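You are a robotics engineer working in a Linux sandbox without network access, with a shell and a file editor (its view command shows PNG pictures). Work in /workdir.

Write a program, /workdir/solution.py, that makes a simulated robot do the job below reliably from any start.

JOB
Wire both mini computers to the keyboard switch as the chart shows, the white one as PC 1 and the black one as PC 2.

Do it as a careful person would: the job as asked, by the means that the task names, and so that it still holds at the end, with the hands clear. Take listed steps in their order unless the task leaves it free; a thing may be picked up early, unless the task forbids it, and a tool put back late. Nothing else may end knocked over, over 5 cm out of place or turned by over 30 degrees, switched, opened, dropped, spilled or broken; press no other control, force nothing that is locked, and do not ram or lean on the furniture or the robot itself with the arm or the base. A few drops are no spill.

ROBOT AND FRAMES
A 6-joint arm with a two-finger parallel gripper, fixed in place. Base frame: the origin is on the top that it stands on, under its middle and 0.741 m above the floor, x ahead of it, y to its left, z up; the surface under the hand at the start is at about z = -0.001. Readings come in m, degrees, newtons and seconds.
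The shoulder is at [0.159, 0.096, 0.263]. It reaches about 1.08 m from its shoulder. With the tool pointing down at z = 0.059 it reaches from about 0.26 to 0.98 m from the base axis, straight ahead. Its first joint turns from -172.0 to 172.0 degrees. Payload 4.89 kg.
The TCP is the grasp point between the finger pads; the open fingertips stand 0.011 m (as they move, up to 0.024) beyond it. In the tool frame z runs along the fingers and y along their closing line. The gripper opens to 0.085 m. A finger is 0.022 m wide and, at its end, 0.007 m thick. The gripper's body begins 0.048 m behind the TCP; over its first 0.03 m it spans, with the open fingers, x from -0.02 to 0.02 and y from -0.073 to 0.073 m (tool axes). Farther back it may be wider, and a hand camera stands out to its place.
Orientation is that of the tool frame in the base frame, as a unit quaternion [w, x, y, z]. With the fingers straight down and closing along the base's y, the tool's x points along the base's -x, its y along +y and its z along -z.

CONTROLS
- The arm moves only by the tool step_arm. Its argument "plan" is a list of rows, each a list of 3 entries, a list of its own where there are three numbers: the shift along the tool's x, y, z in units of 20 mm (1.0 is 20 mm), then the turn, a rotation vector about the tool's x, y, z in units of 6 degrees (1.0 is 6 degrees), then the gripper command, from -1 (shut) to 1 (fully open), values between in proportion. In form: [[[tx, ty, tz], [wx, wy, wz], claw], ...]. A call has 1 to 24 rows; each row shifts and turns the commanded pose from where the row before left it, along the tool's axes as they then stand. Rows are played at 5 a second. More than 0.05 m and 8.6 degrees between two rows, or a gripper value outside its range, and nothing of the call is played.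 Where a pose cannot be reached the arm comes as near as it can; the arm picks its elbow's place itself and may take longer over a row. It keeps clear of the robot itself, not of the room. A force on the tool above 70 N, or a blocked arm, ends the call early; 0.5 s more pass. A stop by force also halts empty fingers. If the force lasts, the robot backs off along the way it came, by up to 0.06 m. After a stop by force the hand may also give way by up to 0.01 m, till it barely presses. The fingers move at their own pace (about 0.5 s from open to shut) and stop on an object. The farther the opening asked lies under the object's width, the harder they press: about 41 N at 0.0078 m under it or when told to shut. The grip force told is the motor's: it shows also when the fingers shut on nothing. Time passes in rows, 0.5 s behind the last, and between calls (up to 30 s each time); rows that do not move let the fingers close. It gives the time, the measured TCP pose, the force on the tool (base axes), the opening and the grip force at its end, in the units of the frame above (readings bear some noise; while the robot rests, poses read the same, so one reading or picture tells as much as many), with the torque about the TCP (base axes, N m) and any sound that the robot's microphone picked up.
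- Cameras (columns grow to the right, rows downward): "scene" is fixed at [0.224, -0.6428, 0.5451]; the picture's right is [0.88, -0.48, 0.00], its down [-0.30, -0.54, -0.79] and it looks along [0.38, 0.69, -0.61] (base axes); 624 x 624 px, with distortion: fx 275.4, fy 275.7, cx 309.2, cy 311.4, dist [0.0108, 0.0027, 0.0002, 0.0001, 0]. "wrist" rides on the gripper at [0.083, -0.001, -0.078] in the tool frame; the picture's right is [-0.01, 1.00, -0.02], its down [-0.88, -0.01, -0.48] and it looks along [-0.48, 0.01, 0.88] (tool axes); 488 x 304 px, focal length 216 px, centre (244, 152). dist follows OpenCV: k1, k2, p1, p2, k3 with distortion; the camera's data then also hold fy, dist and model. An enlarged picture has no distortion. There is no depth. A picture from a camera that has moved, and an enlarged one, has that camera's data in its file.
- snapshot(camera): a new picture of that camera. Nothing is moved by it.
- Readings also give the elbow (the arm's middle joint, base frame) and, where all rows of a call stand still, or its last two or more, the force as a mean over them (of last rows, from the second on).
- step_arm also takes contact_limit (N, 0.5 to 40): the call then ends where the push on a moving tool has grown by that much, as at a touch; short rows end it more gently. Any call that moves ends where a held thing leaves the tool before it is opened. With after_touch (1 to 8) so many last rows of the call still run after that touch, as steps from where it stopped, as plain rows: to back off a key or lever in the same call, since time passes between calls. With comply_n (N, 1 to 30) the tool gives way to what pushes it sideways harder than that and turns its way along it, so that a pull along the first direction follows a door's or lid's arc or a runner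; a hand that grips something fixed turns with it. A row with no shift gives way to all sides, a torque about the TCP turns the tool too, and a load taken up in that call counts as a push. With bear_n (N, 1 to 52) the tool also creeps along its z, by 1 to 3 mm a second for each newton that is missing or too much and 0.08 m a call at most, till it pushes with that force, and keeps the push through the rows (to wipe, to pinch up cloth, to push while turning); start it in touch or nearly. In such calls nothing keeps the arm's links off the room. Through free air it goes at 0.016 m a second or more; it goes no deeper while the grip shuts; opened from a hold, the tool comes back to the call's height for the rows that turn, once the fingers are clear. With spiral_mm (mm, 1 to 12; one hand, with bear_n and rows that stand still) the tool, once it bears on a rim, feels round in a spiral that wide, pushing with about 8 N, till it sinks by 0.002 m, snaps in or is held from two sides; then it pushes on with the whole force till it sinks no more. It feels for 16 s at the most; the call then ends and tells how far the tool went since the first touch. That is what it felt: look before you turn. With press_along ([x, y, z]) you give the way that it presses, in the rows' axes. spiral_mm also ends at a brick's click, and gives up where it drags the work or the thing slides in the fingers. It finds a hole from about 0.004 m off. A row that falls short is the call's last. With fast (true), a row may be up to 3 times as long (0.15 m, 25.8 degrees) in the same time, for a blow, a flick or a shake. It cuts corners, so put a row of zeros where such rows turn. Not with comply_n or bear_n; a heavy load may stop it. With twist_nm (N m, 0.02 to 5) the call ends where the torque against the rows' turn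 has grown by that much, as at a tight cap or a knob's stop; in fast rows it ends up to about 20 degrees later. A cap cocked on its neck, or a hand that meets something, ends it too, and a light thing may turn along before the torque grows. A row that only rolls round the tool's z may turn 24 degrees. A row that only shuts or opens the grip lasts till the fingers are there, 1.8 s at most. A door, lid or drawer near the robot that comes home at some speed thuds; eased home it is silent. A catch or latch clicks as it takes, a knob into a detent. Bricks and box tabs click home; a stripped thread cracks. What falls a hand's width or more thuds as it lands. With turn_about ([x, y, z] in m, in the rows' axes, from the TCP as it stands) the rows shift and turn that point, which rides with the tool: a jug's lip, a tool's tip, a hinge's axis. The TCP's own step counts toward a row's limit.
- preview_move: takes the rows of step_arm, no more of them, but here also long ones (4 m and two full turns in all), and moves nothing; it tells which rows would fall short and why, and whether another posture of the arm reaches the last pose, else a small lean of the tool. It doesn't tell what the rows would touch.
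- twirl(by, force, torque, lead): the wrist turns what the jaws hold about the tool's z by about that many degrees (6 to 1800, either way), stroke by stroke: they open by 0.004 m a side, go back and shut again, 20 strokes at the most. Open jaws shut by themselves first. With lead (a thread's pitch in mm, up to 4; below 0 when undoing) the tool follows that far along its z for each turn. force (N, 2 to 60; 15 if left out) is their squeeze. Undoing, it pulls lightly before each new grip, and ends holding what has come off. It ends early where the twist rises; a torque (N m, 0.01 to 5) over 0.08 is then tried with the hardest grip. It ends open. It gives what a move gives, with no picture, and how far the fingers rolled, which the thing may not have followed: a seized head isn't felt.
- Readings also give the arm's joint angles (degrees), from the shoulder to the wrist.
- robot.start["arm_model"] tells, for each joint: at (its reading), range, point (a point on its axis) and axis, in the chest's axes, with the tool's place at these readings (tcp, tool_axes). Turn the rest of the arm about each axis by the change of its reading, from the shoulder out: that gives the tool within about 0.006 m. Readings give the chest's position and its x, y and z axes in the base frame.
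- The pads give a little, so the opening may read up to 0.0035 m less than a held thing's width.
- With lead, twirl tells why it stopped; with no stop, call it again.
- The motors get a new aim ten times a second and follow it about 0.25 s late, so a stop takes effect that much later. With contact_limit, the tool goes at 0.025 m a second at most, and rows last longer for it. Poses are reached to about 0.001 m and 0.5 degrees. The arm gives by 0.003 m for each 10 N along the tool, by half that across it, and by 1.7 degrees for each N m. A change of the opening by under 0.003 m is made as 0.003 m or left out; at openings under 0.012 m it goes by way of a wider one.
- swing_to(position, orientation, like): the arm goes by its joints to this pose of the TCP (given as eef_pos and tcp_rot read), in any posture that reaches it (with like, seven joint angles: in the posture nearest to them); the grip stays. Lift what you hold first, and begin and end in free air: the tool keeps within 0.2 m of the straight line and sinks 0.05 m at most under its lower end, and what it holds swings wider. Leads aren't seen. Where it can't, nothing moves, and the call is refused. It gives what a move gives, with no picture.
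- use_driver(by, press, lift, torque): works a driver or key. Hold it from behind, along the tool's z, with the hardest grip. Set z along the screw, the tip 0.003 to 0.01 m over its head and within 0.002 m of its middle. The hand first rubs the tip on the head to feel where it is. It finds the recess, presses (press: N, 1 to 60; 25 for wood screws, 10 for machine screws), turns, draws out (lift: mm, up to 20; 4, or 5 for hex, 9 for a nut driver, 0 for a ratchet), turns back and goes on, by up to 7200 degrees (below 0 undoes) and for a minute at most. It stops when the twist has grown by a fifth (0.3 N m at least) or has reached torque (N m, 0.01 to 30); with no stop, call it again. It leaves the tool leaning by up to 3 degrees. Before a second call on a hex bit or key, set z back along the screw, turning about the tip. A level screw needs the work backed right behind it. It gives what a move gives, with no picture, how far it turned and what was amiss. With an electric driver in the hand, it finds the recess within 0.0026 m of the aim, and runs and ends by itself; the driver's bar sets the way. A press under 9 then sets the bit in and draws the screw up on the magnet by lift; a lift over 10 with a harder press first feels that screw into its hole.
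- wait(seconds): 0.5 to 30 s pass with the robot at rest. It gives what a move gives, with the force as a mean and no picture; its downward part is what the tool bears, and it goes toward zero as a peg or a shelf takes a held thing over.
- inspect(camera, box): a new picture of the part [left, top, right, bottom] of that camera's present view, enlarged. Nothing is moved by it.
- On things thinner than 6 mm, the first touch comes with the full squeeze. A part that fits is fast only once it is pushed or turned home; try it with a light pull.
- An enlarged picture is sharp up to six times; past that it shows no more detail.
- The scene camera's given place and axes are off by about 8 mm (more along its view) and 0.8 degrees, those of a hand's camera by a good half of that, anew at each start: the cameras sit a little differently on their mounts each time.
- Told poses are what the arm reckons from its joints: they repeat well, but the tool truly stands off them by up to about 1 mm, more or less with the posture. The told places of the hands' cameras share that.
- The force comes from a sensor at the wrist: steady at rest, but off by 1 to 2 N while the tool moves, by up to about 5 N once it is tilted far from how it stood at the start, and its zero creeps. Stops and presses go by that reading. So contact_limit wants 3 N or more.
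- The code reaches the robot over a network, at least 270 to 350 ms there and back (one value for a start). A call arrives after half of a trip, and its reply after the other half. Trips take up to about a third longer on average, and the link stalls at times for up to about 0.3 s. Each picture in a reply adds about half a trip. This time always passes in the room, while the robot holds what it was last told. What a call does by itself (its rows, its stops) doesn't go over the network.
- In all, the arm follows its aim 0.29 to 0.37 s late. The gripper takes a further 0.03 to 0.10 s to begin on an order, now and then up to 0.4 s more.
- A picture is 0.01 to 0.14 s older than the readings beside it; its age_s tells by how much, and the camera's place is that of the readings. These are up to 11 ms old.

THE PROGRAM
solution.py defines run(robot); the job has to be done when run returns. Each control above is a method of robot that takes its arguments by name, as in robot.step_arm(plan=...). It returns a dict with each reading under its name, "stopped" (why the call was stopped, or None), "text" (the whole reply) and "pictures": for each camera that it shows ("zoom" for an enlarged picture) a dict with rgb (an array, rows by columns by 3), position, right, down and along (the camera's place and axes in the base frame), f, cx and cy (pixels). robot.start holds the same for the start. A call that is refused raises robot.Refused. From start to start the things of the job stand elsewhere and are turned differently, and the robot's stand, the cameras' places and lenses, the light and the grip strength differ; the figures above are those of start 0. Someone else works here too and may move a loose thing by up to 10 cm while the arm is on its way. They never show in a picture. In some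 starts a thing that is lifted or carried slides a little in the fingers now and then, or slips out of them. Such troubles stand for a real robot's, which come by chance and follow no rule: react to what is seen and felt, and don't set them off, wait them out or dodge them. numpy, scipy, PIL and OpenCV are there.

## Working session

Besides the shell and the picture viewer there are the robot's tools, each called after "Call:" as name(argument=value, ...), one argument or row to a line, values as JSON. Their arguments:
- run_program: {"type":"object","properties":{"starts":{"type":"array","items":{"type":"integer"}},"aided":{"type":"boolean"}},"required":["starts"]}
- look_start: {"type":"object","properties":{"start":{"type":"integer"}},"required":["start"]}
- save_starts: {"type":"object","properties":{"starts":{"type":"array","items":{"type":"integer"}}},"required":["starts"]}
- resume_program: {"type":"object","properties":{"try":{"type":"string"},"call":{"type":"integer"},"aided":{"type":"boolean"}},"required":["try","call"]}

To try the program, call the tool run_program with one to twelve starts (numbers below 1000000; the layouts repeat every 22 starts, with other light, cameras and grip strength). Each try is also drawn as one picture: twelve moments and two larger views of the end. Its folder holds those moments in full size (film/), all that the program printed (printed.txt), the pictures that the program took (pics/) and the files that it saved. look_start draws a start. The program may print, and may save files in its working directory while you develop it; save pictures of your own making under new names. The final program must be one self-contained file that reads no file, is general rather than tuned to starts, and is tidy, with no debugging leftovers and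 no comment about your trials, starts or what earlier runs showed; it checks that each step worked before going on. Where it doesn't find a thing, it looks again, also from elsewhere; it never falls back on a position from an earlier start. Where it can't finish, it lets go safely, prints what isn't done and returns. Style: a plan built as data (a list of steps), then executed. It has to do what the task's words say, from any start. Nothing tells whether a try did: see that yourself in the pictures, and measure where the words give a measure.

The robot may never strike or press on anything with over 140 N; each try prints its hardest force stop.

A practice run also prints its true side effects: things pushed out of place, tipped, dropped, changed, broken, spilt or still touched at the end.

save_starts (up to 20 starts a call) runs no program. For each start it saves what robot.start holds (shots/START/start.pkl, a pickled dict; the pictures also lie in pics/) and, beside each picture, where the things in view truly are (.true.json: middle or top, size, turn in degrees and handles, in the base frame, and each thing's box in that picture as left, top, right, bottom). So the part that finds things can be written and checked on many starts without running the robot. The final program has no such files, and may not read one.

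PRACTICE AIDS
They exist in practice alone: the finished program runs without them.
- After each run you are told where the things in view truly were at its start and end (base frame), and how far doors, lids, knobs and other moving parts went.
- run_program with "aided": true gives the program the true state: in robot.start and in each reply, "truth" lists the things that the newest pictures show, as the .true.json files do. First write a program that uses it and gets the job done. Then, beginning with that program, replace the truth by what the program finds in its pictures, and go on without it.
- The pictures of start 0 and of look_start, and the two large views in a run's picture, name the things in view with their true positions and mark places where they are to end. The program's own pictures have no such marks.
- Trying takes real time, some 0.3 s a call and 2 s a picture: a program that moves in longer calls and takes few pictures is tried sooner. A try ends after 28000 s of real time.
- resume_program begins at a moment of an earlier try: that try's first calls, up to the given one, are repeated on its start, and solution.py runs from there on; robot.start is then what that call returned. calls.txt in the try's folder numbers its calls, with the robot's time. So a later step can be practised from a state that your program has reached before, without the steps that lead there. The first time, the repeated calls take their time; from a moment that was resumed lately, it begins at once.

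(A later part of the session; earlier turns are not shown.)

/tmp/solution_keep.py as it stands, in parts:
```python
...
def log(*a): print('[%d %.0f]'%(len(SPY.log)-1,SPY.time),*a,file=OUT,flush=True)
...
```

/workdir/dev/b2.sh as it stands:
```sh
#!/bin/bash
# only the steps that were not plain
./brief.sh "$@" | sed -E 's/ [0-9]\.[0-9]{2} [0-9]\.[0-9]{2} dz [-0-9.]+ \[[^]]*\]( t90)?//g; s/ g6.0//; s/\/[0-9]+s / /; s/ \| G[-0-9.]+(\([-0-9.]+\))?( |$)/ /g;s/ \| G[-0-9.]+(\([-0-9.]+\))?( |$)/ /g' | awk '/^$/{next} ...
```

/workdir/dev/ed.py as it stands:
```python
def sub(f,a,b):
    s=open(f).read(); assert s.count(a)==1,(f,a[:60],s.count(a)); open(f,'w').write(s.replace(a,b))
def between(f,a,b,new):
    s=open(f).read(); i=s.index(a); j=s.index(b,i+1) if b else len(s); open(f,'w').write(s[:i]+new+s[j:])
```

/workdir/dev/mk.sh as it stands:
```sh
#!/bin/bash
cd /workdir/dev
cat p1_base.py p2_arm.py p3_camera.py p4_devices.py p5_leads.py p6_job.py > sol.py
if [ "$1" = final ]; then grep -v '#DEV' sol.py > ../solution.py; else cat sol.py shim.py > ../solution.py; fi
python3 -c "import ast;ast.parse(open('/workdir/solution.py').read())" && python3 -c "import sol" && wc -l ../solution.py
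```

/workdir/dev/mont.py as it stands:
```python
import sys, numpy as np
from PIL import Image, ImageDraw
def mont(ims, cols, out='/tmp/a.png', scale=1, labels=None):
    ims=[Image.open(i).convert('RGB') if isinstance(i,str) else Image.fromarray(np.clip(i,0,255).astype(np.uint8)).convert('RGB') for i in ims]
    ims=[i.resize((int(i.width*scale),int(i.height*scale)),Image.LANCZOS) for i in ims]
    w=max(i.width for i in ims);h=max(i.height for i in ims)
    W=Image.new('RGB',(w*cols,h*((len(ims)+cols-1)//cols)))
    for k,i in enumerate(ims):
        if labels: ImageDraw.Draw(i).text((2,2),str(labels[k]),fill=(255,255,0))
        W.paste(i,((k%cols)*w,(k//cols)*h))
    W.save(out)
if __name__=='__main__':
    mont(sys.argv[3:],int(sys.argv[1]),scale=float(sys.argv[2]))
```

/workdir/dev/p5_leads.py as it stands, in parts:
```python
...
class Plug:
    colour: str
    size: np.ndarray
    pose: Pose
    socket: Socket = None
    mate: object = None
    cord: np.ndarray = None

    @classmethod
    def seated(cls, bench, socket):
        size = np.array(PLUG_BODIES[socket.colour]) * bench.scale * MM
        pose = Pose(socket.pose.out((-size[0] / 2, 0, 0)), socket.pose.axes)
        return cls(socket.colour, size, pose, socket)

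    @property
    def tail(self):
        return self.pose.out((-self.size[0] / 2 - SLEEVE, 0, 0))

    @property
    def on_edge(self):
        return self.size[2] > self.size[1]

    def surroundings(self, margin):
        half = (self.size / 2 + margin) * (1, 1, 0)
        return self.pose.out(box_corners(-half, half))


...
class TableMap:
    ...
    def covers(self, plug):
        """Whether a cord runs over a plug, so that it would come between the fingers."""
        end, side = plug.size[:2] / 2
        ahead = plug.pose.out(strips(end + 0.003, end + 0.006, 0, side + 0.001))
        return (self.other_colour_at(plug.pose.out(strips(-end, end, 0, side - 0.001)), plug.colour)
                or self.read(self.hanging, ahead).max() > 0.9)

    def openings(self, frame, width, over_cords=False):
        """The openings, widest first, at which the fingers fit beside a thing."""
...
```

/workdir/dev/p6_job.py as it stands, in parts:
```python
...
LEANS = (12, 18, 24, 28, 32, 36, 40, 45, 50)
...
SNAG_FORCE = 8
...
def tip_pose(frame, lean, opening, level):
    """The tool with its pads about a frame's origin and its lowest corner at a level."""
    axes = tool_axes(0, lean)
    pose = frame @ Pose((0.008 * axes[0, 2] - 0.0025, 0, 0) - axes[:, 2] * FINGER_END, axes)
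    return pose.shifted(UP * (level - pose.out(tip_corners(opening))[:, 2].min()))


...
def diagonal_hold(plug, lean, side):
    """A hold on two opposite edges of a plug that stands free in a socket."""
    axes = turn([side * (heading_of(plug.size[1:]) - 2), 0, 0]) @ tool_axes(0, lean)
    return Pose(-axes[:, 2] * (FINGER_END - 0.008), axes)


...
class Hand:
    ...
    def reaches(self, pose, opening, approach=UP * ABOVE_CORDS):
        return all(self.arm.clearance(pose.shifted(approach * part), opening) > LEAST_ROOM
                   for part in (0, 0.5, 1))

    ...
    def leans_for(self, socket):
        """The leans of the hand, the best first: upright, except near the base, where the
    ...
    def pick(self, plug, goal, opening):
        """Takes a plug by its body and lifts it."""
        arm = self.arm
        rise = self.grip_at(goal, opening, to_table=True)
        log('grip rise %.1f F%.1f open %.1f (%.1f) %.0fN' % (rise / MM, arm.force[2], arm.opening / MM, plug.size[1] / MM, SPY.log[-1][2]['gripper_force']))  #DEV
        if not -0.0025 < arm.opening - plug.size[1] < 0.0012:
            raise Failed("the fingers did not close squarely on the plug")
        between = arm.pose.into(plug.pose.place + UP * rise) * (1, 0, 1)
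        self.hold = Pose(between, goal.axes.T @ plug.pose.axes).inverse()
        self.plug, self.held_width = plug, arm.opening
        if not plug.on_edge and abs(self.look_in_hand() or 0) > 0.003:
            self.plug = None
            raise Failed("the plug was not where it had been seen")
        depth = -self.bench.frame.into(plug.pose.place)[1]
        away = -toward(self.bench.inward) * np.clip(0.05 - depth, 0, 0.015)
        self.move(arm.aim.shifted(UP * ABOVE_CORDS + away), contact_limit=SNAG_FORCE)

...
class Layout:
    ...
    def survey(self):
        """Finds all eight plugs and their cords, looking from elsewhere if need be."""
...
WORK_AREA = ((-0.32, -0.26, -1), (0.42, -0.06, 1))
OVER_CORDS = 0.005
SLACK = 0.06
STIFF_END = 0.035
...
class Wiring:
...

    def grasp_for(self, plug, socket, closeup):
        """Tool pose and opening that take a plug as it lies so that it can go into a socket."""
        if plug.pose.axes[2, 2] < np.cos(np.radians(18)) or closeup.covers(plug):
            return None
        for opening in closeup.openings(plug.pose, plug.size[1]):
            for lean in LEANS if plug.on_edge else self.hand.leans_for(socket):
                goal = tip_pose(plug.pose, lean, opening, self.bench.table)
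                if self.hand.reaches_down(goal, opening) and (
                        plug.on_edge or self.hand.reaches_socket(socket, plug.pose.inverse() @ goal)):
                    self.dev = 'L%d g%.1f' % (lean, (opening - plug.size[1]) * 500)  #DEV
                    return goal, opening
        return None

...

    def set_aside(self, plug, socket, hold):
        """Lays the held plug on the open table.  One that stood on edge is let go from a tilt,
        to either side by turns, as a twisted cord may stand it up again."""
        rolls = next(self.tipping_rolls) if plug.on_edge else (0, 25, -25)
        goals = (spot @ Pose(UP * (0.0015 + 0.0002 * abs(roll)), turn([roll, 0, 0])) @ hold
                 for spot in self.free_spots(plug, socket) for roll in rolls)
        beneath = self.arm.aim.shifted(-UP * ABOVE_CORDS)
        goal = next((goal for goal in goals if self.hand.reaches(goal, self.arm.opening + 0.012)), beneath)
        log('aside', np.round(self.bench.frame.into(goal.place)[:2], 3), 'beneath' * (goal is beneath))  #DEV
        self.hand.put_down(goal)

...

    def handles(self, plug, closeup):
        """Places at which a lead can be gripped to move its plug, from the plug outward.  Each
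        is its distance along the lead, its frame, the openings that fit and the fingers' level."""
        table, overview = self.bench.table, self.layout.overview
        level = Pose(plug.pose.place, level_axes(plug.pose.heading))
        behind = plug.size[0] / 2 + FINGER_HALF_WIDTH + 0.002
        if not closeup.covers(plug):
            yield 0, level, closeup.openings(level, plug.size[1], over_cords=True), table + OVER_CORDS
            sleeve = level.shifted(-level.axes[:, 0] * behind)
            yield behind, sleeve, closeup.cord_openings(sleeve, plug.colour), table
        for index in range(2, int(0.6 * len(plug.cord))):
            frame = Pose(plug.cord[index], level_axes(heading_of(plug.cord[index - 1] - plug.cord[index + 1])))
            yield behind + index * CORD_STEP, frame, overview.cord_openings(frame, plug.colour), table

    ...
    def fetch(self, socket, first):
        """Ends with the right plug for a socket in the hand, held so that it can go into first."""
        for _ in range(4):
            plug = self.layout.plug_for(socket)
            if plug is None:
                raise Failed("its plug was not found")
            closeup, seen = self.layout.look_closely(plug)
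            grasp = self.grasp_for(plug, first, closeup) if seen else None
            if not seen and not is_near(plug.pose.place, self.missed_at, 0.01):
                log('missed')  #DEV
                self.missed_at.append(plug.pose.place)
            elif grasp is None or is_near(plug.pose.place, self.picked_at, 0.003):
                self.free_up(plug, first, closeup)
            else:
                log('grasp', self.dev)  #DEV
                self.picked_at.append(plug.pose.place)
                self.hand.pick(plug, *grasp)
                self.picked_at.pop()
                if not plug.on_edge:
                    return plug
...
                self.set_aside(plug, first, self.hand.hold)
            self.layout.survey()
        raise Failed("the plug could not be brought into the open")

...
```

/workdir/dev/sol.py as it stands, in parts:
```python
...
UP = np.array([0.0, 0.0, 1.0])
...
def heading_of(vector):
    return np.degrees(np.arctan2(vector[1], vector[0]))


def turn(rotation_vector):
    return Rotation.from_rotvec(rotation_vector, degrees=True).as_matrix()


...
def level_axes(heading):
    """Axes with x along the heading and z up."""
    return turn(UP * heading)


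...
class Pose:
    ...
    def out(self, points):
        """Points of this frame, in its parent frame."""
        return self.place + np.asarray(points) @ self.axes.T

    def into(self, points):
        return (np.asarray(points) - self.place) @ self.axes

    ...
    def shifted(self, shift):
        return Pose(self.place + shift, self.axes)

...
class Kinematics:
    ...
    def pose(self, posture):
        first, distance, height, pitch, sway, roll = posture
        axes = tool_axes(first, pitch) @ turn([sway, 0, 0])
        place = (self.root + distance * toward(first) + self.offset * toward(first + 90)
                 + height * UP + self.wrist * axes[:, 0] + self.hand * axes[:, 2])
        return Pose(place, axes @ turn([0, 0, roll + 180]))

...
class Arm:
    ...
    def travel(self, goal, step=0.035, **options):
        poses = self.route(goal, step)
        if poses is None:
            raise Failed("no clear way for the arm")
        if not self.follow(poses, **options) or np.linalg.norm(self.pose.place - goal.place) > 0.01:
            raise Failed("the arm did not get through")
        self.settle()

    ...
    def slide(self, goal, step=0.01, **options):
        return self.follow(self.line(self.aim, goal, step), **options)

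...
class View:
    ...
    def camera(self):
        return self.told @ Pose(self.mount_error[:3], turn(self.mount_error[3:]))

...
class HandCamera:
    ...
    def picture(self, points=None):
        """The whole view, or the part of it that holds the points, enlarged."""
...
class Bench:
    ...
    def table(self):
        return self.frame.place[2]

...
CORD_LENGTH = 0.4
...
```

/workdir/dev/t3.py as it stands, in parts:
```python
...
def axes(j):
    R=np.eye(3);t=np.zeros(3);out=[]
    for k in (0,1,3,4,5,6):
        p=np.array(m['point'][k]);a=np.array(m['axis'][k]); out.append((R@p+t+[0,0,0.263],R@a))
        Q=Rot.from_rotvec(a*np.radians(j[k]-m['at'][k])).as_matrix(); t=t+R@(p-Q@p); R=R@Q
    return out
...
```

Call:
resume_program(
  try="034_start109",
  call=728,
  aided=true,
)

```text
start 109: the program ran to its end; ended at 2346 s after 446 calls; force stops 0; side effects: none; picture: runs/038_start109/film.png
truly, at the start (base frame, m): red video lead middle [0.207, -0.328, -0.003]; red video plug middle [0.191, -0.242, 0.0], turned -47.0 degrees; red video plug middle [0.255, -0.195, 0.0], turned -16.0 degrees; blue usb lead middle [0.439, -0.278, 0.002]; blue usb plug middle [0.331, -0.188, -0.001], turned 42.0 degrees; blue usb plug middle [0.441, -0.18, 0.002], turned 8.0 degrees; red video lead middle [0.509, -0.277, -0.002]; red video plug middle [0.472, -0.16, 0.001], turned 1.0 degrees; red video plug middle [0.544, -0.159, 0.0], turned 0.0 degrees; blue usb lead middle [0.592, -0.291, -0.001]; blue usb plug middle [0.647, -0.194, -0.001], turned -58.0 degrees; blue usb plug middle [0.71, -0.231, -0.001], turned -50.0 degrees
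truly, at the end (base frame, m): red video lead middle [0.274, -0.181, 0.012]; red video plug middle [0.181, -0.071, 0.032], turned 2.0 degrees; red video plug middle [0.364, -0.07, 0.032], turned -3.0 degrees; blue usb lead middle [0.328, -0.149, 0.015]; blue usb plug middle [0.227, -0.07, 0.032], turned 5.0 degrees; blue usb plug middle [0.375, -0.19, 0.0], turned -152.0 degrees; red video lead middle [0.568, -0.178, 0.011]; red video plug middle [0.469, -0.069, 0.032], turned 1.0 degrees; red video plug middle [0.651, -0.067, 0.032], turned 0.0 degrees; blue usb lead middle [0.592, -0.176, 0.014]; blue usb plug middle [0.512, -0.068, 0.032], turned 0.0 degrees; blue usb plug middle [0.696, -0.066, 0.032], turned 0.0 degrees; wiring chart middle [0.389, 0.154, 0.119], turned -7.0 degrees
the USB socket of PC 1: the plug could not be brought into the open
the USB socket of PC 1: the plug could not be brought into the open
the USB socket of PC 1: the plug could not be brought into the open
dev limit
real 883 cpu 73
```

```bash
cd /workdir/dev; W=700 ./b2.sh 038_start109
```

```text
# 038_start109
L12/9* 45 USB PC 1: C51[-0.068 -0.12] 124 t97 L12 <58 aside [-0.055 -0.121]> C74[-0.069 -0.138] 66 t98 L12 g6.0 <81 aside [-0.03 -0.092]> <97 covered > C97[-0.077 -0.116] 68 t99 <97 free up 0.074 [-0.026 -0.151 -0.018 -0.2]> <112 snag [-2. 2.5 -1.4] [0.4226 -0.2565 0.1969]> <127 covered > C127[-0.114 -0.192] 134 t92 <127 free up 0.082 [-0.055 -0.158 0.043 -0.101]> <147 !! the plug could not be brought into the open>
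156 USB PC 1: C162[-0.078 -0.129] 165 <162 free up 0.138 [-0.033 -0.092 -0.015 -0.139]> <188 covered > C188[-0.079 -0.152] 136 <188 free up 0.074 [-0.03 -0.104 -0.005 -0.079]> <214 covered > C214[-0.059 -0.121] 151 <214 free up 0.074 [-0.025 -0.06 0.045 -0.119]> <240 covered > C240[-0.079 -0.127] 168 <240 free up 0.114 [-0.04 -0.07 0.008 -0.083]> <243 free up 0.146 [-0.043 -0.102 -0.002 -0.074]> <263 !! the plug could not be brought into the open>
272 USB PC 1: C278[-0.05 -0.1] -167 <278 free up 0.026 [-0.056 -0.074 -0.062 -0.049]> <287 aside [0.005 -0.12]> <290 short  position: [-0.0001, -0.0002, 0.263]> <294 short  position: [-0.0001, -0.0002, 0.263]> <294 snag [3.02 -1.33 -0.62] [0.4343 -0.1708 0.1004]> <297 short  position: [-0.0001, -0.0002, 0.263]> <297 snag [3.07 -1.32 -0.76] [0.4345 -0.1707 0.0998]> <300 short  position: [-0.0001, -0.0002, 0.263]> <300 snag [3.27 -1.12 0.11] [0.4342 -0.1707 0.0989]> C316[-0.046 -0.2] -156 L12 <324 aside [-0. -0.106]> <341 covered > C341[-0.078 -0.163] 139 t102 <341 free up 0.122 [-0.019 -0.14 -0.001 -0.093]> <367 covered > C367[-0.055 -0.128] 156 t102 <367 free up 0.114 [-0.004 -0.084 0.02 -0.
396 USB PC 1: <402 covered > C402[-0.099 -0.128] -171 t99 <402 free up 0.122 [-0.067 -0.065 -0.018 -0.075]> <405 free up 0.146 [-0.062 -0.088 -0.012 -0.095]> C431[-0.064 -0.124] -178 <431 free up 0.138 [-0.028 -0.078 -0.001 -0.119]>
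```

```bash
cd /workdir/dev; python3 - <<'E'
from ed import *
sub('p6_job.py','''    def handles(self, plug, closeup):''','''    def straighten(self, plug, socket):
        """Draws the held plug's cord gently taut along the fronts, which takes kinks out."""
        start = plug.mate.tail + UP * 0.03
        line = Pose(start, level_axes(heading_of(socket.pose.out((-0.09, 0, 0)) - start)))
        slack, taut = (line @ self.hand.hold.shifted((CORD_LENGTH + more, 0, 0)) for more in (-SLACK, SLACK))
        if plug.mate.socket and all(self.hand.reaches(end, self.arm.opening) for end in (slack, taut)):
            self.arm.travel(slack, 0.02, contact_limit=SNAG_FORCE)
            self.arm.slide(taut, 0.002, contact_limit=3)
            log('taut', slack.into(self.arm.pose.place), self.arm.force); self.hand.camera.picture()  #DEV
            self.arm.slide(slack)

    def handles(self, plug, closeup):''')
sub('p6_job.py','''                self.set_aside(plug, first, self.hand.hold)
            self.layout.survey()''','''                self.straighten(plug, socket)
                self.set_aside(plug, first, self.hand.hold)
            self.layout.survey()''')
E
./mk.sh; python3 res.py 034_start109 728 '(0,1,2,5,6,7)' 'w.layout.survey(); w.connect(S[3])' && echo ok
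```

```text
1934 ../solution.py
ok
```

Call:
resume_program(
  try="034_start109",
  call=728,
  aided=true,
)

```text
start 109: the program ran to its end; ended at 1675 s after 108 calls; force stops 0; side effects: none; picture: runs/039_start109/film.png
truly, at the start (base frame, m): red video lead middle [0.207, -0.328, -0.003]; red video plug middle [0.191, -0.242, 0.0], turned -47.0 degrees; red video plug middle [0.255, -0.195, 0.0], turned -16.0 degrees; blue usb lead middle [0.439, -0.278, 0.002]; blue usb plug middle [0.331, -0.188, -0.001], turned 42.0 degrees; blue usb plug middle [0.441, -0.18, 0.002], turned 8.0 degrees; red video lead middle [0.509, -0.277, -0.002]; red video plug middle [0.472, -0.16, 0.001], turned 1.0 degrees; red video plug middle [0.544, -0.159, 0.0], turned 0.0 degrees; blue usb lead middle [0.592, -0.291, -0.001]; blue usb plug middle [0.647, -0.194, -0.001], turned -58.0 degrees; blue usb plug middle [0.71, -0.231, -0.001], turned -50.0 degrees
truly, at the end (base frame, m): red video lead middle [0.279, -0.181, 0.012]; red video plug middle [0.181, -0.071, 0.032], turned 2.0 degrees; red video plug middle [0.365, -0.07, 0.032], turned 0.0 degrees; blue usb lead middle [0.316, -0.205, 0.007]; blue usb plug middle [0.225, -0.07, 0.032], turned -2.0 degrees; blue usb plug middle [0.4, -0.125, 0.004], turned -8.0 degrees; red video lead middle [0.592, -0.209, 0.005]; red video plug middle [0.485, -0.134, 0.001], turned 18.0 degrees; red video plug middle [0.651, -0.067, 0.032], turned 0.0 degrees; blue usb lead middle [0.605, -0.178, 0.014]; blue usb plug middle [0.512, -0.068, 0.032], turned 1.0 degrees; blue usb plug middle [0.696, -0.066, 0.032], turned 0.0 degrees
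Traceback (most recent call last):
  File "solution.py", line 1942, in run
    try: _run(SPY)
         ~~~~^^^^^
  File "solution.py", line 1895, in run
    w.layout.survey(); w.connect(S[3])
                       ~~~~~~~~~^^^^^^
  File "solution.py", line 1769, in connect
    plug = self.fetch(socket, first)
  File "solution.py", line 1745, in fetch
    raise Failed("the plug could not be brought into the open")
<run_path>.Failed: the plug could not be brought into the open
real 251 cpu 11
```

```bash
cd /workdir/dev; grep -v survey ../runs/039_start109/out.txt | cut -c1-180; python3 mont.py 2 0.7 ../runs/039_start109/map*.png
```

```text
[0 0] bench [ 0.4379 -0.0547 -0.0051] 0.45 0.94 [-3.97 -3.29 -0.13 -0.03  0.44  0.04]
[12 1456] close [-0.068 -0.12 ] 124 1.23 0.35 dz -1.9 [-0.1 -0.2  0. ] T[ 0.3 -1.2  2.1] y-144 t97
[12 1456] grasp L12 g6.0
[15 1466] touch -0.2 F-0.2
[18 1470] grip rise 0.4 F-0.1 open 9.6 (9.4) 26N
[23 1493] taut [ 0.08149909 -0.00026474  0.01793746] [-1.3  0.7 -0.8]
[25 1496] aside [-0.055 -0.121] 
[41 1534] close [-0.005 -0.101] -37 1.37 0.90 dz 3.5 [-30.    0.1  -0.2] T[-0.8 -1.   3.4] y0 t90
[41 1534] free up 0 [-0.005 -0.101 -0.005 -0.101]
[44 1543] touch -0.4 F-0.2
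[49 1551] aside [-0.015 -0.073] 
[65 1584] close [-0.009 -0.068] -13 1.38 0.89 dz 4.4 [-38.3  -2.   -0.5] T[-1.3  0.1  4.4] y-2 t92
[65 1584] free up 0 [-0.01  -0.068 -0.01  -0.068]
[68 1592] touch -0.3 F0.3
[73 1600] aside [-0.03  -0.073] 
[89 1633] close [-0.019 -0.068] -11 1.39 0.89 dz 4.3 [-38.4  -2.2  -0.5] T[-0.8  0.2  4.4] y-2 t92
[89 1633] free up 0.026 [-0.025 -0.094 -0.03  -0.12 ]
[92 1641] touch -0.2 F0.2
[98 1652] aside [-0.045 -0.099] 
```

View /tmp/a.png

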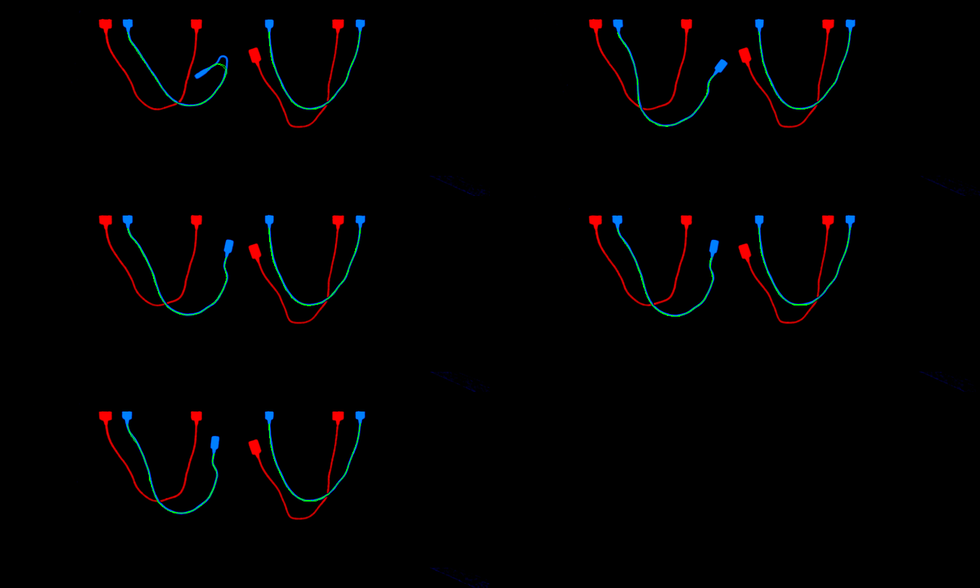

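```bash
cd /workdir/dev; python3 - <<'E'
from ed import *
sub('p5_leads.py','''    def surroundings(self, margin):''','''    @property
    def diagonal_roll(self):
        return heading_of(self.size[1:]) - 2

    def width_for(self, pose):
        """How wide the body is along the y of a pose, the line on which the fingers close."""
        return np.abs(pose.axes[:, 1] @ self.pose.axes) @ self.size

    def surroundings(self, margin):''')
sub('p6_job.py','side * (heading_of(plug.size[1:]) - 2)','side * plug.diagonal_roll')
sub('p6_job.py','if not -0.0025 < arm.opening - plug.size[1] < 0.0012:','if not -0.0025 < arm.opening - plug.width_for(goal) < 0.0012:')
between('p6_job.py','    def grasp_for(self','                if self.hand.reaches_down','''    def grasp_for(self, plug, socket, closeup):
        """Tool pose and opening that take a plug as it lies so that it can go into a socket:
        by its sides or, if it lies half rolled over, by two opposite edges."""
        frames = (plug.pose @ Pose(axes=turn([side * plug.diagonal_roll, 0, 0])) for side in (0, 1, -1))
        frame = next((frame for frame in frames if frame.axes[2, 2] > np.cos(np.radians(MOST_TILT))), None)
        if frame is None or closeup.covers(plug):
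            return None
        for opening in closeup.openings(frame, plug.width_for(frame)):
            for lean in LEANS if plug.on_edge else self.hand.leans_for(socket):
                goal = tip_pose(frame, lean, opening, self.bench.table)
''')
sub('p6_job.py','OVER_CORDS = 0.005\n','MOST_TILT = 18\nOVER_CORDS = 0.005\n')
between('p6_job.py','    def straighten(self','    def handles','')
between('p6_job.py','    def set_aside(self','        goals = (spot @','''    def straighten(self, plug, socket, hold):
        """Draws the held plug's cord gently taut along the fronts, which takes kinks out."""
        start = plug.mate.tail + UP * 0.03
        line = Pose(start, level_axes(heading_of(socket.pose.out((-0.09, 0, 0)) - start)))
        slack, taut = (line @ hold.shifted((CORD_LENGTH + more, 0, 0)) for more in (-SLACK, SLACK))
        if plug.mate.socket and all(self.hand.reaches(end, self.arm.opening) for end in (slack, taut)):
            self.arm.travel(slack, 0.02, contact_limit=SNAG_FORCE)
            self.arm.slide(taut, 0.002, contact_limit=3)
            log('taut', slack.into(self.arm.pose.place), self.arm.force)  #DEV
            self.arm.slide(slack)

    def set_aside(self, plug, socket, hold):
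        """Lays the held plug on the open table.  One that its cord had stood on edge is let go
        from a tilt, to either side by turns."""
        rolls = (0, 25, -25)
        if plug.on_edge or abs(plug.pose.axes[2, 1]) > plug.pose.axes[2, 2]:
            self.straighten(plug, socket, hold)
            rolls = next(self.tipping_rolls)
''')
sub('p6_job.py','''                self.straighten(plug, socket)
''','')
E
./mk.sh; python3 res.py 034_start109 728 '(0,1,2,5,6,7)' 'w.layout.survey(); w.connect(S[3])' && echo ok
```

```text
1948 ../solution.py
ok
```

Call:
resume_program(
  try="034_start109",
  call=728,
  aided=true,
)

```text
start 109: the program ran to its end; ended at 1588 s after 67 calls; force stops 0; side effects: none; picture: runs/040_start109/film.png
truly, at the start (base frame, m): red video lead middle [0.207, -0.328, -0.003]; red video plug middle [0.191, -0.242, 0.0], turned -47.0 degrees; red video plug middle [0.255, -0.195, 0.0], turned -16.0 degrees; blue usb lead middle [0.439, -0.278, 0.002]; blue usb plug middle [0.331, -0.188, -0.001], turned 42.0 degrees; blue usb plug middle [0.441, -0.18, 0.002], turned 8.0 degrees; red video lead middle [0.509, -0.277, -0.002]; red video plug middle [0.472, -0.16, 0.001], turned 1.0 degrees; red video plug middle [0.544, -0.159, 0.0], turned 0.0 degrees; blue usb lead middle [0.592, -0.291, -0.001]; blue usb plug middle [0.647, -0.194, -0.001], turned -58.0 degrees; blue usb plug middle [0.71, -0.231, -0.001], turned -50.0 degrees
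truly, at the end (base frame, m): red video lead middle [0.279, -0.181, 0.012]; red video plug middle [0.181, -0.071, 0.032], turned 2.0 degrees; red video plug middle [0.365, -0.07, 0.032], turned 0.0 degrees; blue usb lead middle [0.339, -0.175, 0.013]; blue usb plug middle [0.226, -0.07, 0.032], turned 1.0 degrees; blue usb plug middle [0.408, -0.069, 0.032], turned 1.0 degrees; red video lead middle [0.592, -0.209, 0.005]; red video plug middle [0.485, -0.134, 0.001], turned 18.0 degrees; red video plug middle [0.651, -0.067, 0.032], turned 0.0 degrees; blue usb lead middle [0.605, -0.178, 0.014]; blue usb plug middle [0.512, -0.068, 0.032], turned 1.0 degrees; blue usb plug middle [0.696, -0.066, 0.032], turned 0.0 degrees; wiring chart middle [0.389, 0.154, 0.119], turned -7.0 degrees
real 164 cpu 5
```

```bash
cd /workdir/dev; grep -v survey ../runs/040_start109/out.txt | cut -c1-180
```

```text
[0 0] bench [ 0.4379 -0.0547 -0.0051] 0.45 0.94 [-3.97 -3.29 -0.13 -0.03  0.44  0.04]
[12 1456] close [-0.068 -0.12 ] 124 1.23 0.35 dz -1.6 [-0.1 -1.5 -0.1] T[ 0.  -1.2  2.1] y-144 t97
[12 1456] grasp L12 g6.0
[15 1466] touch -0.1 F0.0
[18 1470] grip rise 0.5 F0.3 open 9.6 (9.4) 26N
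[23 1492] taut [ 0.08184384 -0.00085632  0.01731317] [-1.6  0.9 -1.1]
[24 1495] aside [-0.07  -0.136] 
[40 1534] close [-0.013 -0.112] -40 1.39 0.90 dz 3.4 [-30.    0.4   0.2] T[-1.1 -1.1  3.4] y-1 t90
[40 1534] grasp L32 g7.3
[43 1543] touch -0.9 F-0.4
[46 1547] grip rise -0.3 F-0.9 open 18.5 (16.0) 26N
[47 1547] hand 0.02 0.89 T[-1.1 -0.5  0.1] y0 t90
[51 1554] hand -0.09 0.83 T[-1.6 -0.3  0.2] y-1 t90
[60 1573] push 6.5/2,1,-1 5.5/9,3,-2 5.3/17,4,-2 5.2/23,4,-3 4.5/31,5,-1 -0.8/18,1,-1*
[61 1575] at [ 0.7 -0.5 -0.3]
[67 1588] gap [ 0.8 -0. ] 0.89 T[-0.8  0.  -0.6] y1 t90
```

```bash
cd /workdir/dev; ./mk.sh
```

```text
1948 ../solution.py
```

Call:
run_program(
  starts=[75,76,77,78,79,80,81,82,83,84,85,86],
)

```text
start 75: the program ran to its end; ended at 758 s after 420 calls; force stops 0; side effects: none; picture: runs/041_start75/film.png
truly, at the start (base frame, m): red video lead middle [0.223, 0.328, -0.006]; red video plug middle [0.156, 0.222, -0.002], turned 119.0 degrees; red video plug middle [0.101, 0.295, -0.002], turned 132.0 degrees; blue usb lead middle [0.322, 0.397, -0.006]; blue usb plug middle [0.176, 0.418, -0.003], turned 90.0 degrees; blue usb plug middle [0.259, 0.433, -0.003], turned 101.0 degrees; red video lead middle [0.256, 0.645, -0.006]; red video plug middle [0.164, 0.573, -0.002], turned 97.0 degrees; red video plug middle [0.12, 0.664, -0.002], turned 108.0 degrees; blue usb lead middle [0.193, 0.855, -0.006]; blue usb plug middle [0.105, 0.765, -0.003], turned 125.0 degrees; blue usb plug middle [0.085, 0.816, -0.003], turned 123.0 degrees; wiring chart middle [-0.144, 0.474, 0.125], turned 84.0 degrees
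truly, at the end (base frame, m): red video lead middle [0.204, 0.361, 0.011]; red video plug middle [0.095, 0.266, 0.03], turned 92.0 degrees; red video plug middle [0.09, 0.449, 0.03], turned 92.0 degrees; blue usb lead middle [0.201, 0.407, 0.01]; blue usb plug middle [0.093, 0.311, 0.03], turned 92.0 degrees; blue usb plug middle [0.088, 0.493, 0.03], turned 92.0 degrees; red video lead middle [0.195, 0.643, 0.01]; red video plug middle [0.087, 0.554, 0.03], turned 92.0 degrees; red video plug middle [0.08, 0.736, 0.03], turned 92.0 degrees; blue usb lead middle [0.192, 0.695, 0.011]; blue usb plug middle [0.084, 0.598, 0.03], turned 92.0 degrees; blue usb plug middle [0.078, 0.781, 0.03], turned 92.0 degrees; wiring chart middle [-0.144, 0.474, 0.125], turned 84.0 degrees
Done: all eight plugs are home.
real 713 cpu 44

start 76: the program ran to its end; ended at 850 s after 450 calls; force stops 0; side effects: none; picture: runs/041_start76/film.png
truly, at the start (base frame, m): red video lead middle [0.265, -0.28, -0.003]; red video plug middle [0.207, -0.138, 0.0], turned 12.0 degrees; red video plug middle [0.383, -0.208, 0.0], turned -37.0 degrees; blue usb lead middle [0.506, -0.202, -0.003]; blue usb plug middle [0.422, -0.11, -0.001], turned 25.0 degrees; blue usb plug middle [0.488, -0.079, -0.001], turned 25.0 degrees; red video lead middle [0.589, -0.212, -0.001]; red video plug middle [0.547, -0.108, 0.001], turned -33.0 degrees; red video plug middle [0.632, -0.086, 0.0], turned 11.0 degrees; blue usb lead middle [0.725, -0.176, -0.003]; blue usb plug middle [0.73, -0.113, -0.001], turned -57.0 degrees; blue usb plug middle [0.783, -0.042, -0.001], turned -39.0 degrees; wiring chart middle [0.571, 0.206, 0.122], turned 8.0 degrees
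truly, at the end (base frame, m): red video lead middle [0.352, -0.17, 0.013]; red video plug middle [0.257, -0.064, 0.033], turned 3.0 degrees; red video plug middle [0.44, -0.053, 0.034], turned 3.0 degrees; blue usb lead middle [0.402, -0.166, 0.014]; blue usb plug middle [0.304, -0.06, 0.033], turned 3.0 degrees; blue usb plug middle [0.484, -0.049, 0.033], turned 3.0 degrees; red video lead middle [0.647, -0.153, 0.014]; red video plug middle [0.547, -0.047, 0.033], turned 4.0 degrees; red video plug middle [0.727, -0.036, 0.033], turned 3.0 degrees; blue usb lead middle [0.697, -0.147, 0.013]; blue usb plug middle [0.592, -0.043, 0.034], turned 3.0 degrees; blue usb plug middle [0.773, -0.032, 0.033], turned 3.0 degrees; wiring chart middle [0.571, 0.206, 0.122], turned 8.0 degrees
the USB socket of PC 2: the plug slid in the fingers
Done: all eight plugs are home.
real 768 cpu 42

start 77: the program ran to its end; ended at 816 s after 421 calls; force stops 0; side effects: none; picture: runs/041_start77/film.png
truly, at the start (base frame, m): red video lead middle [0.36, 0.062, 0.002]; red video plug middle [0.263, 0.152, 0.005], turned 42.0 degrees; red video plug middle [0.324, 0.168, 0.005], turned 40.0 degrees; blue usb lead middle [0.453, 0.128, 0.001]; blue usb plug middle [0.351, 0.173, 0.004], turned 48.0 degrees; blue usb plug middle [0.378, 0.239, 0.004], turned 42.0 degrees; red video lead middle [0.548, 0.24, 0.002]; red video plug middle [0.432, 0.268, 0.005], turned 63.0 degrees; red video plug middle [0.452, 0.317, 0.005], turned 59.0 degrees; blue usb lead middle [0.725, 0.232, 0.001]; blue usb plug middle [0.651, 0.31, 0.004], turned -1.0 degrees; blue usb plug middle [0.723, 0.362, 0.004], turned -16.0 degrees
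truly, at the end (base frame, m): red video lead middle [0.339, 0.115, 0.015]; red video plug middle [0.201, 0.143, 0.037], turned 41.0 degrees; red video plug middle [0.339, 0.261, 0.036], turned 41.0 degrees; blue usb lead middle [0.378, 0.15, 0.019]; blue usb plug middle [0.235, 0.174, 0.038], turned 41.0 degrees; blue usb plug middle [0.372, 0.292, 0.038], turned 41.0 degrees; red video lead middle [0.563, 0.308, 0.018]; red video plug middle [0.42, 0.332, 0.038], turned 41.0 degrees; red video plug middle [0.556, 0.449, 0.038], turned 40.0 degrees; blue usb lead middle [0.602, 0.345, 0.017]; blue usb plug middle [0.453, 0.362, 0.038], turned 41.0 degrees; blue usb plug middle [0.591, 0.48, 0.037], turned 38.0 degrees; wiring chart middle [0.264, 0.52, 0.14], turned 43.0 degrees
Done: all eight plugs are home.
real 785 cpu 46

start 78: the program ran to its end; ended at 865 s after 463 calls; force stops 0; side effects: none; picture: runs/041_start78/film.png
truly, at the start (base frame, m): red video lead middle [0.361, 0.227, 0.0]; red video plug middle [0.21, 0.204, 0.003], turned 93.0 degrees; red video plug middle [0.294, 0.315, 0.003], turned 85.0 degrees; blue usb lead middle [0.32, 0.404, 0.0]; blue usb plug middle [0.22, 0.35, 0.002], turned 91.0 degrees; blue usb plug middle [0.189, 0.41, 0.002], turned 105.0 degrees; red video lead middle [0.391, 0.508, 0.001]; red video plug middle [0.311, 0.405, 0.004], turned 130.0 degrees; red video plug middle [0.256, 0.517, 0.003], turned 112.0 degrees; blue usb lead middle [0.369, 0.766, 0.0]; blue usb plug middle [0.283, 0.702, 0.002], turned 104.0 degrees; blue usb plug middle [0.253, 0.712, 0.002], turned 127.0 degrees
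truly, at the end (base frame, m): red video lead middle [0.283, 0.292, 0.016]; red video lead middle [0.3, 0.586, 0.017]; red video plug middle [0.184, 0.505, 0.037], turned 87.0 degrees; red video plug middle [0.192, 0.684, 0.037], turned 87.0 degrees; blue usb lead middle [0.301, 0.637, 0.017]; blue usb plug middle [0.184, 0.55, 0.037], turned 87.0 degrees; blue usb plug middle [0.193, 0.731, 0.037], turned 87.0 degrees
Done: all eight plugs are home.
real 823 cpu 53

start 79: the program ran to its end; ended at 871 s after 448 calls; force stops 0; side effects: none; picture: runs/041_start79/film.png
truly, at the start (base frame, m): red video lead middle [0.341, 0.198, -0.001]; red video plug middle [0.205, 0.181, 0.002], turned 87.0 degrees; red video plug middle [0.243, 0.246, 0.002], turned 90.0 degrees; blue usb lead middle [0.354, 0.276, 0.001]; blue usb plug middle [0.219, 0.291, 0.002], turned 74.0 degrees; blue usb plug middle [0.283, 0.38, 0.002], turned 51.0 degrees; red video lead middle [0.367, 0.432, -0.001]; red video plug middle [0.254, 0.429, 0.002], turned 96.0 degrees; red video plug middle [0.247, 0.454, 0.002], turned 86.0 degrees; blue usb lead middle [0.308, 0.54, -0.001]; blue usb plug middle [0.21, 0.603, 0.002], turned 9.0 degrees; blue usb plug middle [0.269, 0.667, 0.002], turned 39.0 degrees
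truly, at the end (base frame, m): red video lead middle [0.284, 0.267, 0.017]; red video plug middle [0.166, 0.185, 0.036], turned 86.0 degrees; red video plug middle [0.178, 0.367, 0.036], turned 86.0 degrees; blue usb lead middle [0.287, 0.318, 0.015]; blue usb plug middle [0.169, 0.233, 0.036], turned 86.0 degrees; blue usb plug middle [0.181, 0.412, 0.035], turned 86.0 degrees; red video lead middle [0.303, 0.557, 0.016]; red video plug middle [0.186, 0.475, 0.036], turned 86.0 degrees; red video plug middle [0.197, 0.654, 0.036], turned 86.0 degrees; blue usb lead middle [0.305, 0.609, 0.016]; blue usb plug middle [0.188, 0.52, 0.036], turned 86.0 degrees; blue usb plug middle [0.199, 0.702, 0.036], turned 86.0 degrees; wiring chart middle [-0.069, 0.46, 0.135], turned 86.0 degrees
Done: all eight plugs are home.
real 823 cpu 49

start 80: the program ran to its end; ended at 727 s after 394 calls; force stops 0; side effects: none; picture: runs/041_start80/film.png
truly, at the start (base frame, m): red video lead middle [0.251, 0.246, -0.002]; red video plug middle [0.168, 0.18, 0.001], turned 132.0 degrees; red video plug middle [0.128, 0.213, 0.001], turned 125.0 degrees; blue usb lead middle [0.296, 0.39, -0.001]; blue usb plug middle [0.219, 0.352, 0.0], turned 67.0 degrees; blue usb plug middle [0.15, 0.415, 0.0], turned 78.0 degrees; red video lead middle [0.24, 0.448, -0.002]; red video plug middle [0.12, 0.479, 0.001], turned 59.0 degrees; red video plug middle [0.158, 0.54, 0.001], turned 59.0 degrees; blue usb lead middle [0.359, 0.58, -0.003]; blue usb plug middle [0.254, 0.578, 0.0], turned 59.0 degrees; blue usb plug middle [0.246, 0.669, 0.0], turned 67.0 degrees; wiring chart middle [-0.172, 0.453, 0.134], turned 95.0 degrees
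truly, at the end (base frame, m): red video lead middle [0.202, 0.327, 0.014]; red video plug middle [0.097, 0.233, 0.034], turned 95.0 degrees; red video plug middle [0.084, 0.415, 0.033], turned 94.0 degrees; blue usb lead middle [0.197, 0.38, 0.014]; blue usb plug middle [0.093, 0.279, 0.034], turned 94.0 degrees; blue usb plug middle [0.079, 0.459, 0.034], turned 94.0 degrees; red video lead middle [0.18, 0.622, 0.016]; red video plug middle [0.075, 0.521, 0.034], turned 95.0 degrees; red video plug middle [0.061, 0.701, 0.034], turned 94.0 degrees; blue usb lead middle [0.176, 0.664, 0.014]; blue usb plug middle [0.071, 0.566, 0.033], turned 95.0 degrees; blue usb plug middle [0.057, 0.747, 0.034], turned 94.0 degrees; wiring chart middle [-0.172, 0.453, 0.134], turned 95.0 degrees
Done: all eight plugs are home.
real 690 cpu 40

start 81: the program ran to its end; ended at 802 s after 416 calls; force stops 0; side effects: none; picture: runs/041_start81/film.png
truly, at the start (base frame, m): red video lead middle [0.472, 0.168, -0.007]; red video plug middle [0.355, 0.226, -0.004], turned 39.0 degrees; red video plug middle [0.411, 0.249, -0.004], turned 47.0 degrees; blue usb lead middle [0.357, 0.367, -0.007]; blue usb plug middle [0.236, 0.293, -0.005], turned 98.0 degrees; blue usb plug middle [0.247, 0.448, -0.005], turned 69.0 degrees; red video lead middle [0.45, 0.518, -0.007]; red video plug middle [0.318, 0.503, -0.004], turned 74.0 degrees; red video plug middle [0.374, 0.534, -0.004], turned 148.0 degrees; blue usb lead middle [0.412, 0.651, -0.007]; blue usb plug middle [0.296, 0.665, -0.005], turned 52.0 degrees; blue usb plug middle [0.313, 0.728, -0.005], turned 70.0 degrees
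truly, at the end (base frame, m): red video lead middle [0.322, 0.299, 0.009]; red video plug middle [0.205, 0.205, 0.028], turned 87.0 degrees; red video plug middle [0.218, 0.388, 0.028], turned 86.0 degrees; blue usb lead middle [0.325, 0.339, 0.009]; blue usb plug middle [0.207, 0.251, 0.028], turned 86.0 degrees; blue usb plug middle [0.22, 0.432, 0.028], turned 86.0 degrees; red video lead middle [0.341, 0.569, 0.008]; red video plug middle [0.226, 0.493, 0.028], turned 87.0 degrees; red video plug middle [0.236, 0.674, 0.028], turned 86.0 degrees; blue usb lead middle [0.345, 0.624, 0.009]; blue usb plug middle [0.227, 0.537, 0.028], turned 88.0 degrees; blue usb plug middle [0.239, 0.719, 0.028], turned 86.0 degrees
Done: all eight plugs are home.
real 708 cpu 37

start 82: the program ran to its end; ended at 746 s after 395 calls; force stops 0; side effects: none; picture: runs/041_start82/film.png
truly, at the start (base frame, m): red video lead middle [0.271, 0.153, -0.003]; red video plug middle [0.152, 0.218, 0.001], turned 68.0 degrees; red video plug middle [0.217, 0.239, 0.001], turned 52.0 degrees; blue usb lead middle [0.256, 0.31, -0.003]; blue usb plug middle [0.115, 0.326, 0.0], turned 65.0 degrees; blue usb plug middle [0.175, 0.342, 0.0], turned 93.0 degrees; red video lead middle [0.253, 0.633, -0.003]; red video plug middle [0.22, 0.547, 0.001], turned 106.0 degrees; red video plug middle [0.106, 0.593, 0.001], turned 95.0 degrees; blue usb lead middle [0.285, 0.648, 0.0]; blue usb plug middle [0.151, 0.671, 0.0], turned 78.0 degrees; blue usb plug middle [0.214, 0.718, 0.0], turned 34.0 degrees; wiring chart middle [-0.123, 0.575, 0.13], turned 95.0 degrees
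truly, at the end (base frame, m): red video lead middle [0.234, 0.324, 0.013]; red video plug middle [0.129, 0.23, 0.033], turned 94.0 degrees; red video plug middle [0.118, 0.413, 0.033], turned 94.0 degrees; blue usb lead middle [0.229, 0.382, 0.014]; blue usb plug middle [0.125, 0.275, 0.033], turned 94.0 degrees; blue usb plug middle [0.114, 0.457, 0.033], turned 94.0 degrees; red video lead middle [0.215, 0.616, 0.013]; red video plug middle [0.111, 0.517, 0.033], turned 94.0 degrees; red video plug middle [0.099, 0.699, 0.033], turned 94.0 degrees; blue usb lead middle [0.211, 0.667, 0.014]; blue usb plug middle [0.108, 0.56, 0.033], turned 94.0 degrees; blue usb plug middle [0.096, 0.743, 0.033], turned 93.0 degrees; wiring chart middle [-0.123, 0.575, 0.13], turned 95.0 degrees
Done: all eight plugs are home.
real 691 cpu 35

start 83: the program ran to its end; ended at 816 s after 430 calls; force stops 0; side effects: none; picture: runs/041_start83/film.png
truly, at the start (base frame, m): red video lead middle [0.275, 0.158, 0.002]; red video plug middle [0.126, 0.139, 0.005], turned 90.0 degrees; red video plug middle [0.197, 0.206, 0.005], turned 104.0 degrees; blue usb lead middle [0.293, 0.361, 0.002]; blue usb plug middle [0.164, 0.31, 0.004], turned 91.0 degrees; blue usb plug middle [0.186, 0.409, 0.004], turned 102.0 degrees; red video lead middle [0.316, 0.604, 0.002]; red video plug middle [0.225, 0.515, 0.005], turned 137.0 degrees; red video plug middle [0.193, 0.61, 0.005], turned 112.0 degrees; blue usb lead middle [0.281, 0.683, 0.002]; blue usb plug middle [0.163, 0.64, 0.004], turned 114.0 degrees; blue usb plug middle [0.169, 0.684, 0.004], turned 99.0 degrees
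truly, at the end (base frame, m): red video lead middle [0.269, 0.31, 0.019]; red video plug middle [0.157, 0.22, 0.038], turned 90.0 degrees; red video plug middle [0.158, 0.403, 0.038], turned 90.0 degrees; blue usb lead middle [0.269, 0.355, 0.018]; blue usb plug middle [0.156, 0.266, 0.038], turned 90.0 degrees; blue usb plug middle [0.158, 0.447, 0.038], turned 90.0 degrees; red video lead middle [0.271, 0.593, 0.018]; red video plug middle [0.159, 0.509, 0.038], turned 90.0 degrees; red video plug middle [0.16, 0.69, 0.038], turned 90.0 degrees; blue usb lead middle [0.27, 0.643, 0.019]; blue usb plug middle [0.158, 0.553, 0.038], turned 90.0 degrees; blue usb plug middle [0.159, 0.735, 0.038], turned 88.0 degrees
Done: all eight plugs are home.
real 771 cpu 41

start 84: the program ran to its end; ended at 948 s after 492 calls; force stops 0; side effects: none; picture: runs/041_start84/film.png
truly, at the start (base frame, m): red video lead middle [0.21, 0.134, -0.001]; red video plug middle [0.137, 0.221, 0.003], turned 15.0 degrees; red video plug middle [0.179, 0.252, 0.003], turned 6.0 degrees; blue usb lead middle [0.325, 0.37, 0.0]; blue usb plug middle [0.216, 0.392, 0.002], turned 56.0 degrees; blue usb plug middle [0.235, 0.46, 0.002], turned 28.0 degrees; red video lead middle [0.269, 0.518, -0.001]; red video plug middle [0.123, 0.507, 0.003], turned 81.0 degrees; red video plug middle [0.191, 0.576, 0.003], turned 97.0 degrees; blue usb lead middle [0.233, 0.809, -0.001]; blue usb plug middle [0.183, 0.669, 0.002], turned 156.0 degrees; blue usb plug middle [0.162, 0.753, 0.002], turned 161.0 degrees; wiring chart middle [-0.129, 0.537, 0.133], turned 92.0 degrees
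truly, at the end (base frame, m): red video lead middle [0.229, 0.339, 0.014]; red video plug middle [0.126, 0.236, 0.034], turned 94.0 degrees; red video plug middle [0.113, 0.42, 0.034], turned 93.0 degrees; blue usb lead middle [0.223, 0.389, 0.017]; blue usb plug middle [0.121, 0.28, 0.034], turned 94.0 degrees; blue usb plug middle [0.109, 0.463, 0.034], turned 94.0 degrees; red video lead middle [0.211, 0.62, 0.015]; red video plug middle [0.106, 0.522, 0.034], turned 94.0 degrees; red video plug middle [0.094, 0.705, 0.034], turned 94.0 degrees; blue usb lead middle [0.207, 0.666, 0.016]; blue usb plug middle [0.102, 0.565, 0.034], turned 94.0 degrees; blue usb plug middle [0.09, 0.749, 0.034], turned 94.0 degrees; wiring chart middle [-0.129, 0.537, 0.133], turned 92.0 degrees
Done: all eight plugs are home.
real 860 cpu 45

start 85: the program ran to its end; ended at 721 s after 391 calls; force stops 0; side effects: none; picture: runs/041_start85/film.png
truly, at the start (base frame, m): red video lead middle [0.433, 0.063, -0.004]; red video plug middle [0.336, 0.135, 0.0], turned 28.0 degrees; red video plug middle [0.369, 0.16, 0.0], turned 56.0 degrees; blue usb lead middle [0.576, 0.145, -0.004]; blue usb plug middle [0.46, 0.183, -0.001], turned 69.0 degrees; blue usb plug middle [0.53, 0.274, -0.001], turned 30.0 degrees; red video lead middle [0.577, 0.349, -0.004]; red video plug middle [0.434, 0.346, 0.0], turned 80.0 degrees; red video plug middle [0.492, 0.383, 0.0], turned 104.0 degrees; blue usb lead middle [0.764, 0.48, -0.004]; blue usb plug middle [0.642, 0.474, -0.001], turned 75.0 degrees; blue usb plug middle [0.653, 0.52, -0.001], turned 96.0 degrees; wiring chart middle [0.185, 0.427, 0.122], turned 46.0 degrees
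truly, at the end (base frame, m): red video lead middle [0.375, 0.136, 0.012]; red video plug middle [0.231, 0.14, 0.034], turned 49.0 degrees; red video plug middle [0.349, 0.277, 0.033], turned 49.0 degrees; blue usb lead middle [0.405, 0.17, 0.014]; blue usb plug middle [0.261, 0.177, 0.034], turned 50.0 degrees; blue usb plug middle [0.379, 0.312, 0.034], turned 48.0 degrees; red video lead middle [0.564, 0.355, 0.013]; red video plug middle [0.421, 0.36, 0.034], turned 50.0 degrees; red video plug middle [0.537, 0.496, 0.034], turned 49.0 degrees; blue usb lead middle [0.592, 0.389, 0.015]; blue usb plug middle [0.45, 0.396, 0.034], turned 49.0 degrees; blue usb plug middle [0.568, 0.533, 0.034], turned 49.0 degrees
Done: all eight plugs are home.
real 665 cpu 38

start 86: the program ran to its end; ended at 921 s after 471 calls; force stops 0; side effects: none; picture: runs/041_start86/film.png
truly, at the start (base frame, m): red video lead middle [0.329, 0.245, -0.007]; red video plug middle [0.219, 0.254, -0.004], turned 82.0 degrees; red video plug middle [0.211, 0.279, -0.004], turned 82.0 degrees; blue usb lead middle [0.285, 0.438, -0.007]; blue usb plug middle [0.259, 0.322, -0.005], turned 137.0 degrees; blue usb plug middle [0.142, 0.395, -0.005], turned 115.0 degrees; red video lead middle [0.297, 0.611, -0.006]; red video plug middle [0.169, 0.544, -0.004], turned 109.0 degrees; red video plug middle [0.193, 0.651, -0.004], turned 100.0 degrees; blue usb lead middle [0.212, 0.66, -0.007]; blue usb plug middle [0.101, 0.661, -0.005], turned 66.0 degrees; blue usb plug middle [0.094, 0.706, -0.005], turned 77.0 degrees
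truly, at the end (base frame, m): red video lead middle [0.22, 0.331, 0.009]; red video plug middle [0.116, 0.232, 0.028], turned 94.0 degrees; red video plug middle [0.102, 0.415, 0.028], turned 94.0 degrees; blue usb lead middle [0.216, 0.378, 0.008]; blue usb plug middle [0.111, 0.278, 0.028], turned 94.0 degrees; blue usb plug middle [0.098, 0.459, 0.028], turned 94.0 degrees; red video lead middle [0.199, 0.617, 0.009]; red video plug middle [0.094, 0.52, 0.028], turned 94.0 degrees; red video plug middle [0.081, 0.701, 0.028], turned 94.0 degrees; blue usb lead middle [0.194, 0.663, 0.009]; blue usb plug middle [0.09, 0.563, 0.028], turned 94.0 degrees; blue usb plug middle [0.076, 0.746, 0.028], turned 94.0 degrees; wiring chart middle [-0.144, 0.571, 0.119], turned 96.0 degrees
the video socket of PC 1: something lay under a finger
Done: all eight plugs are home.
real 841 cpu 52
```

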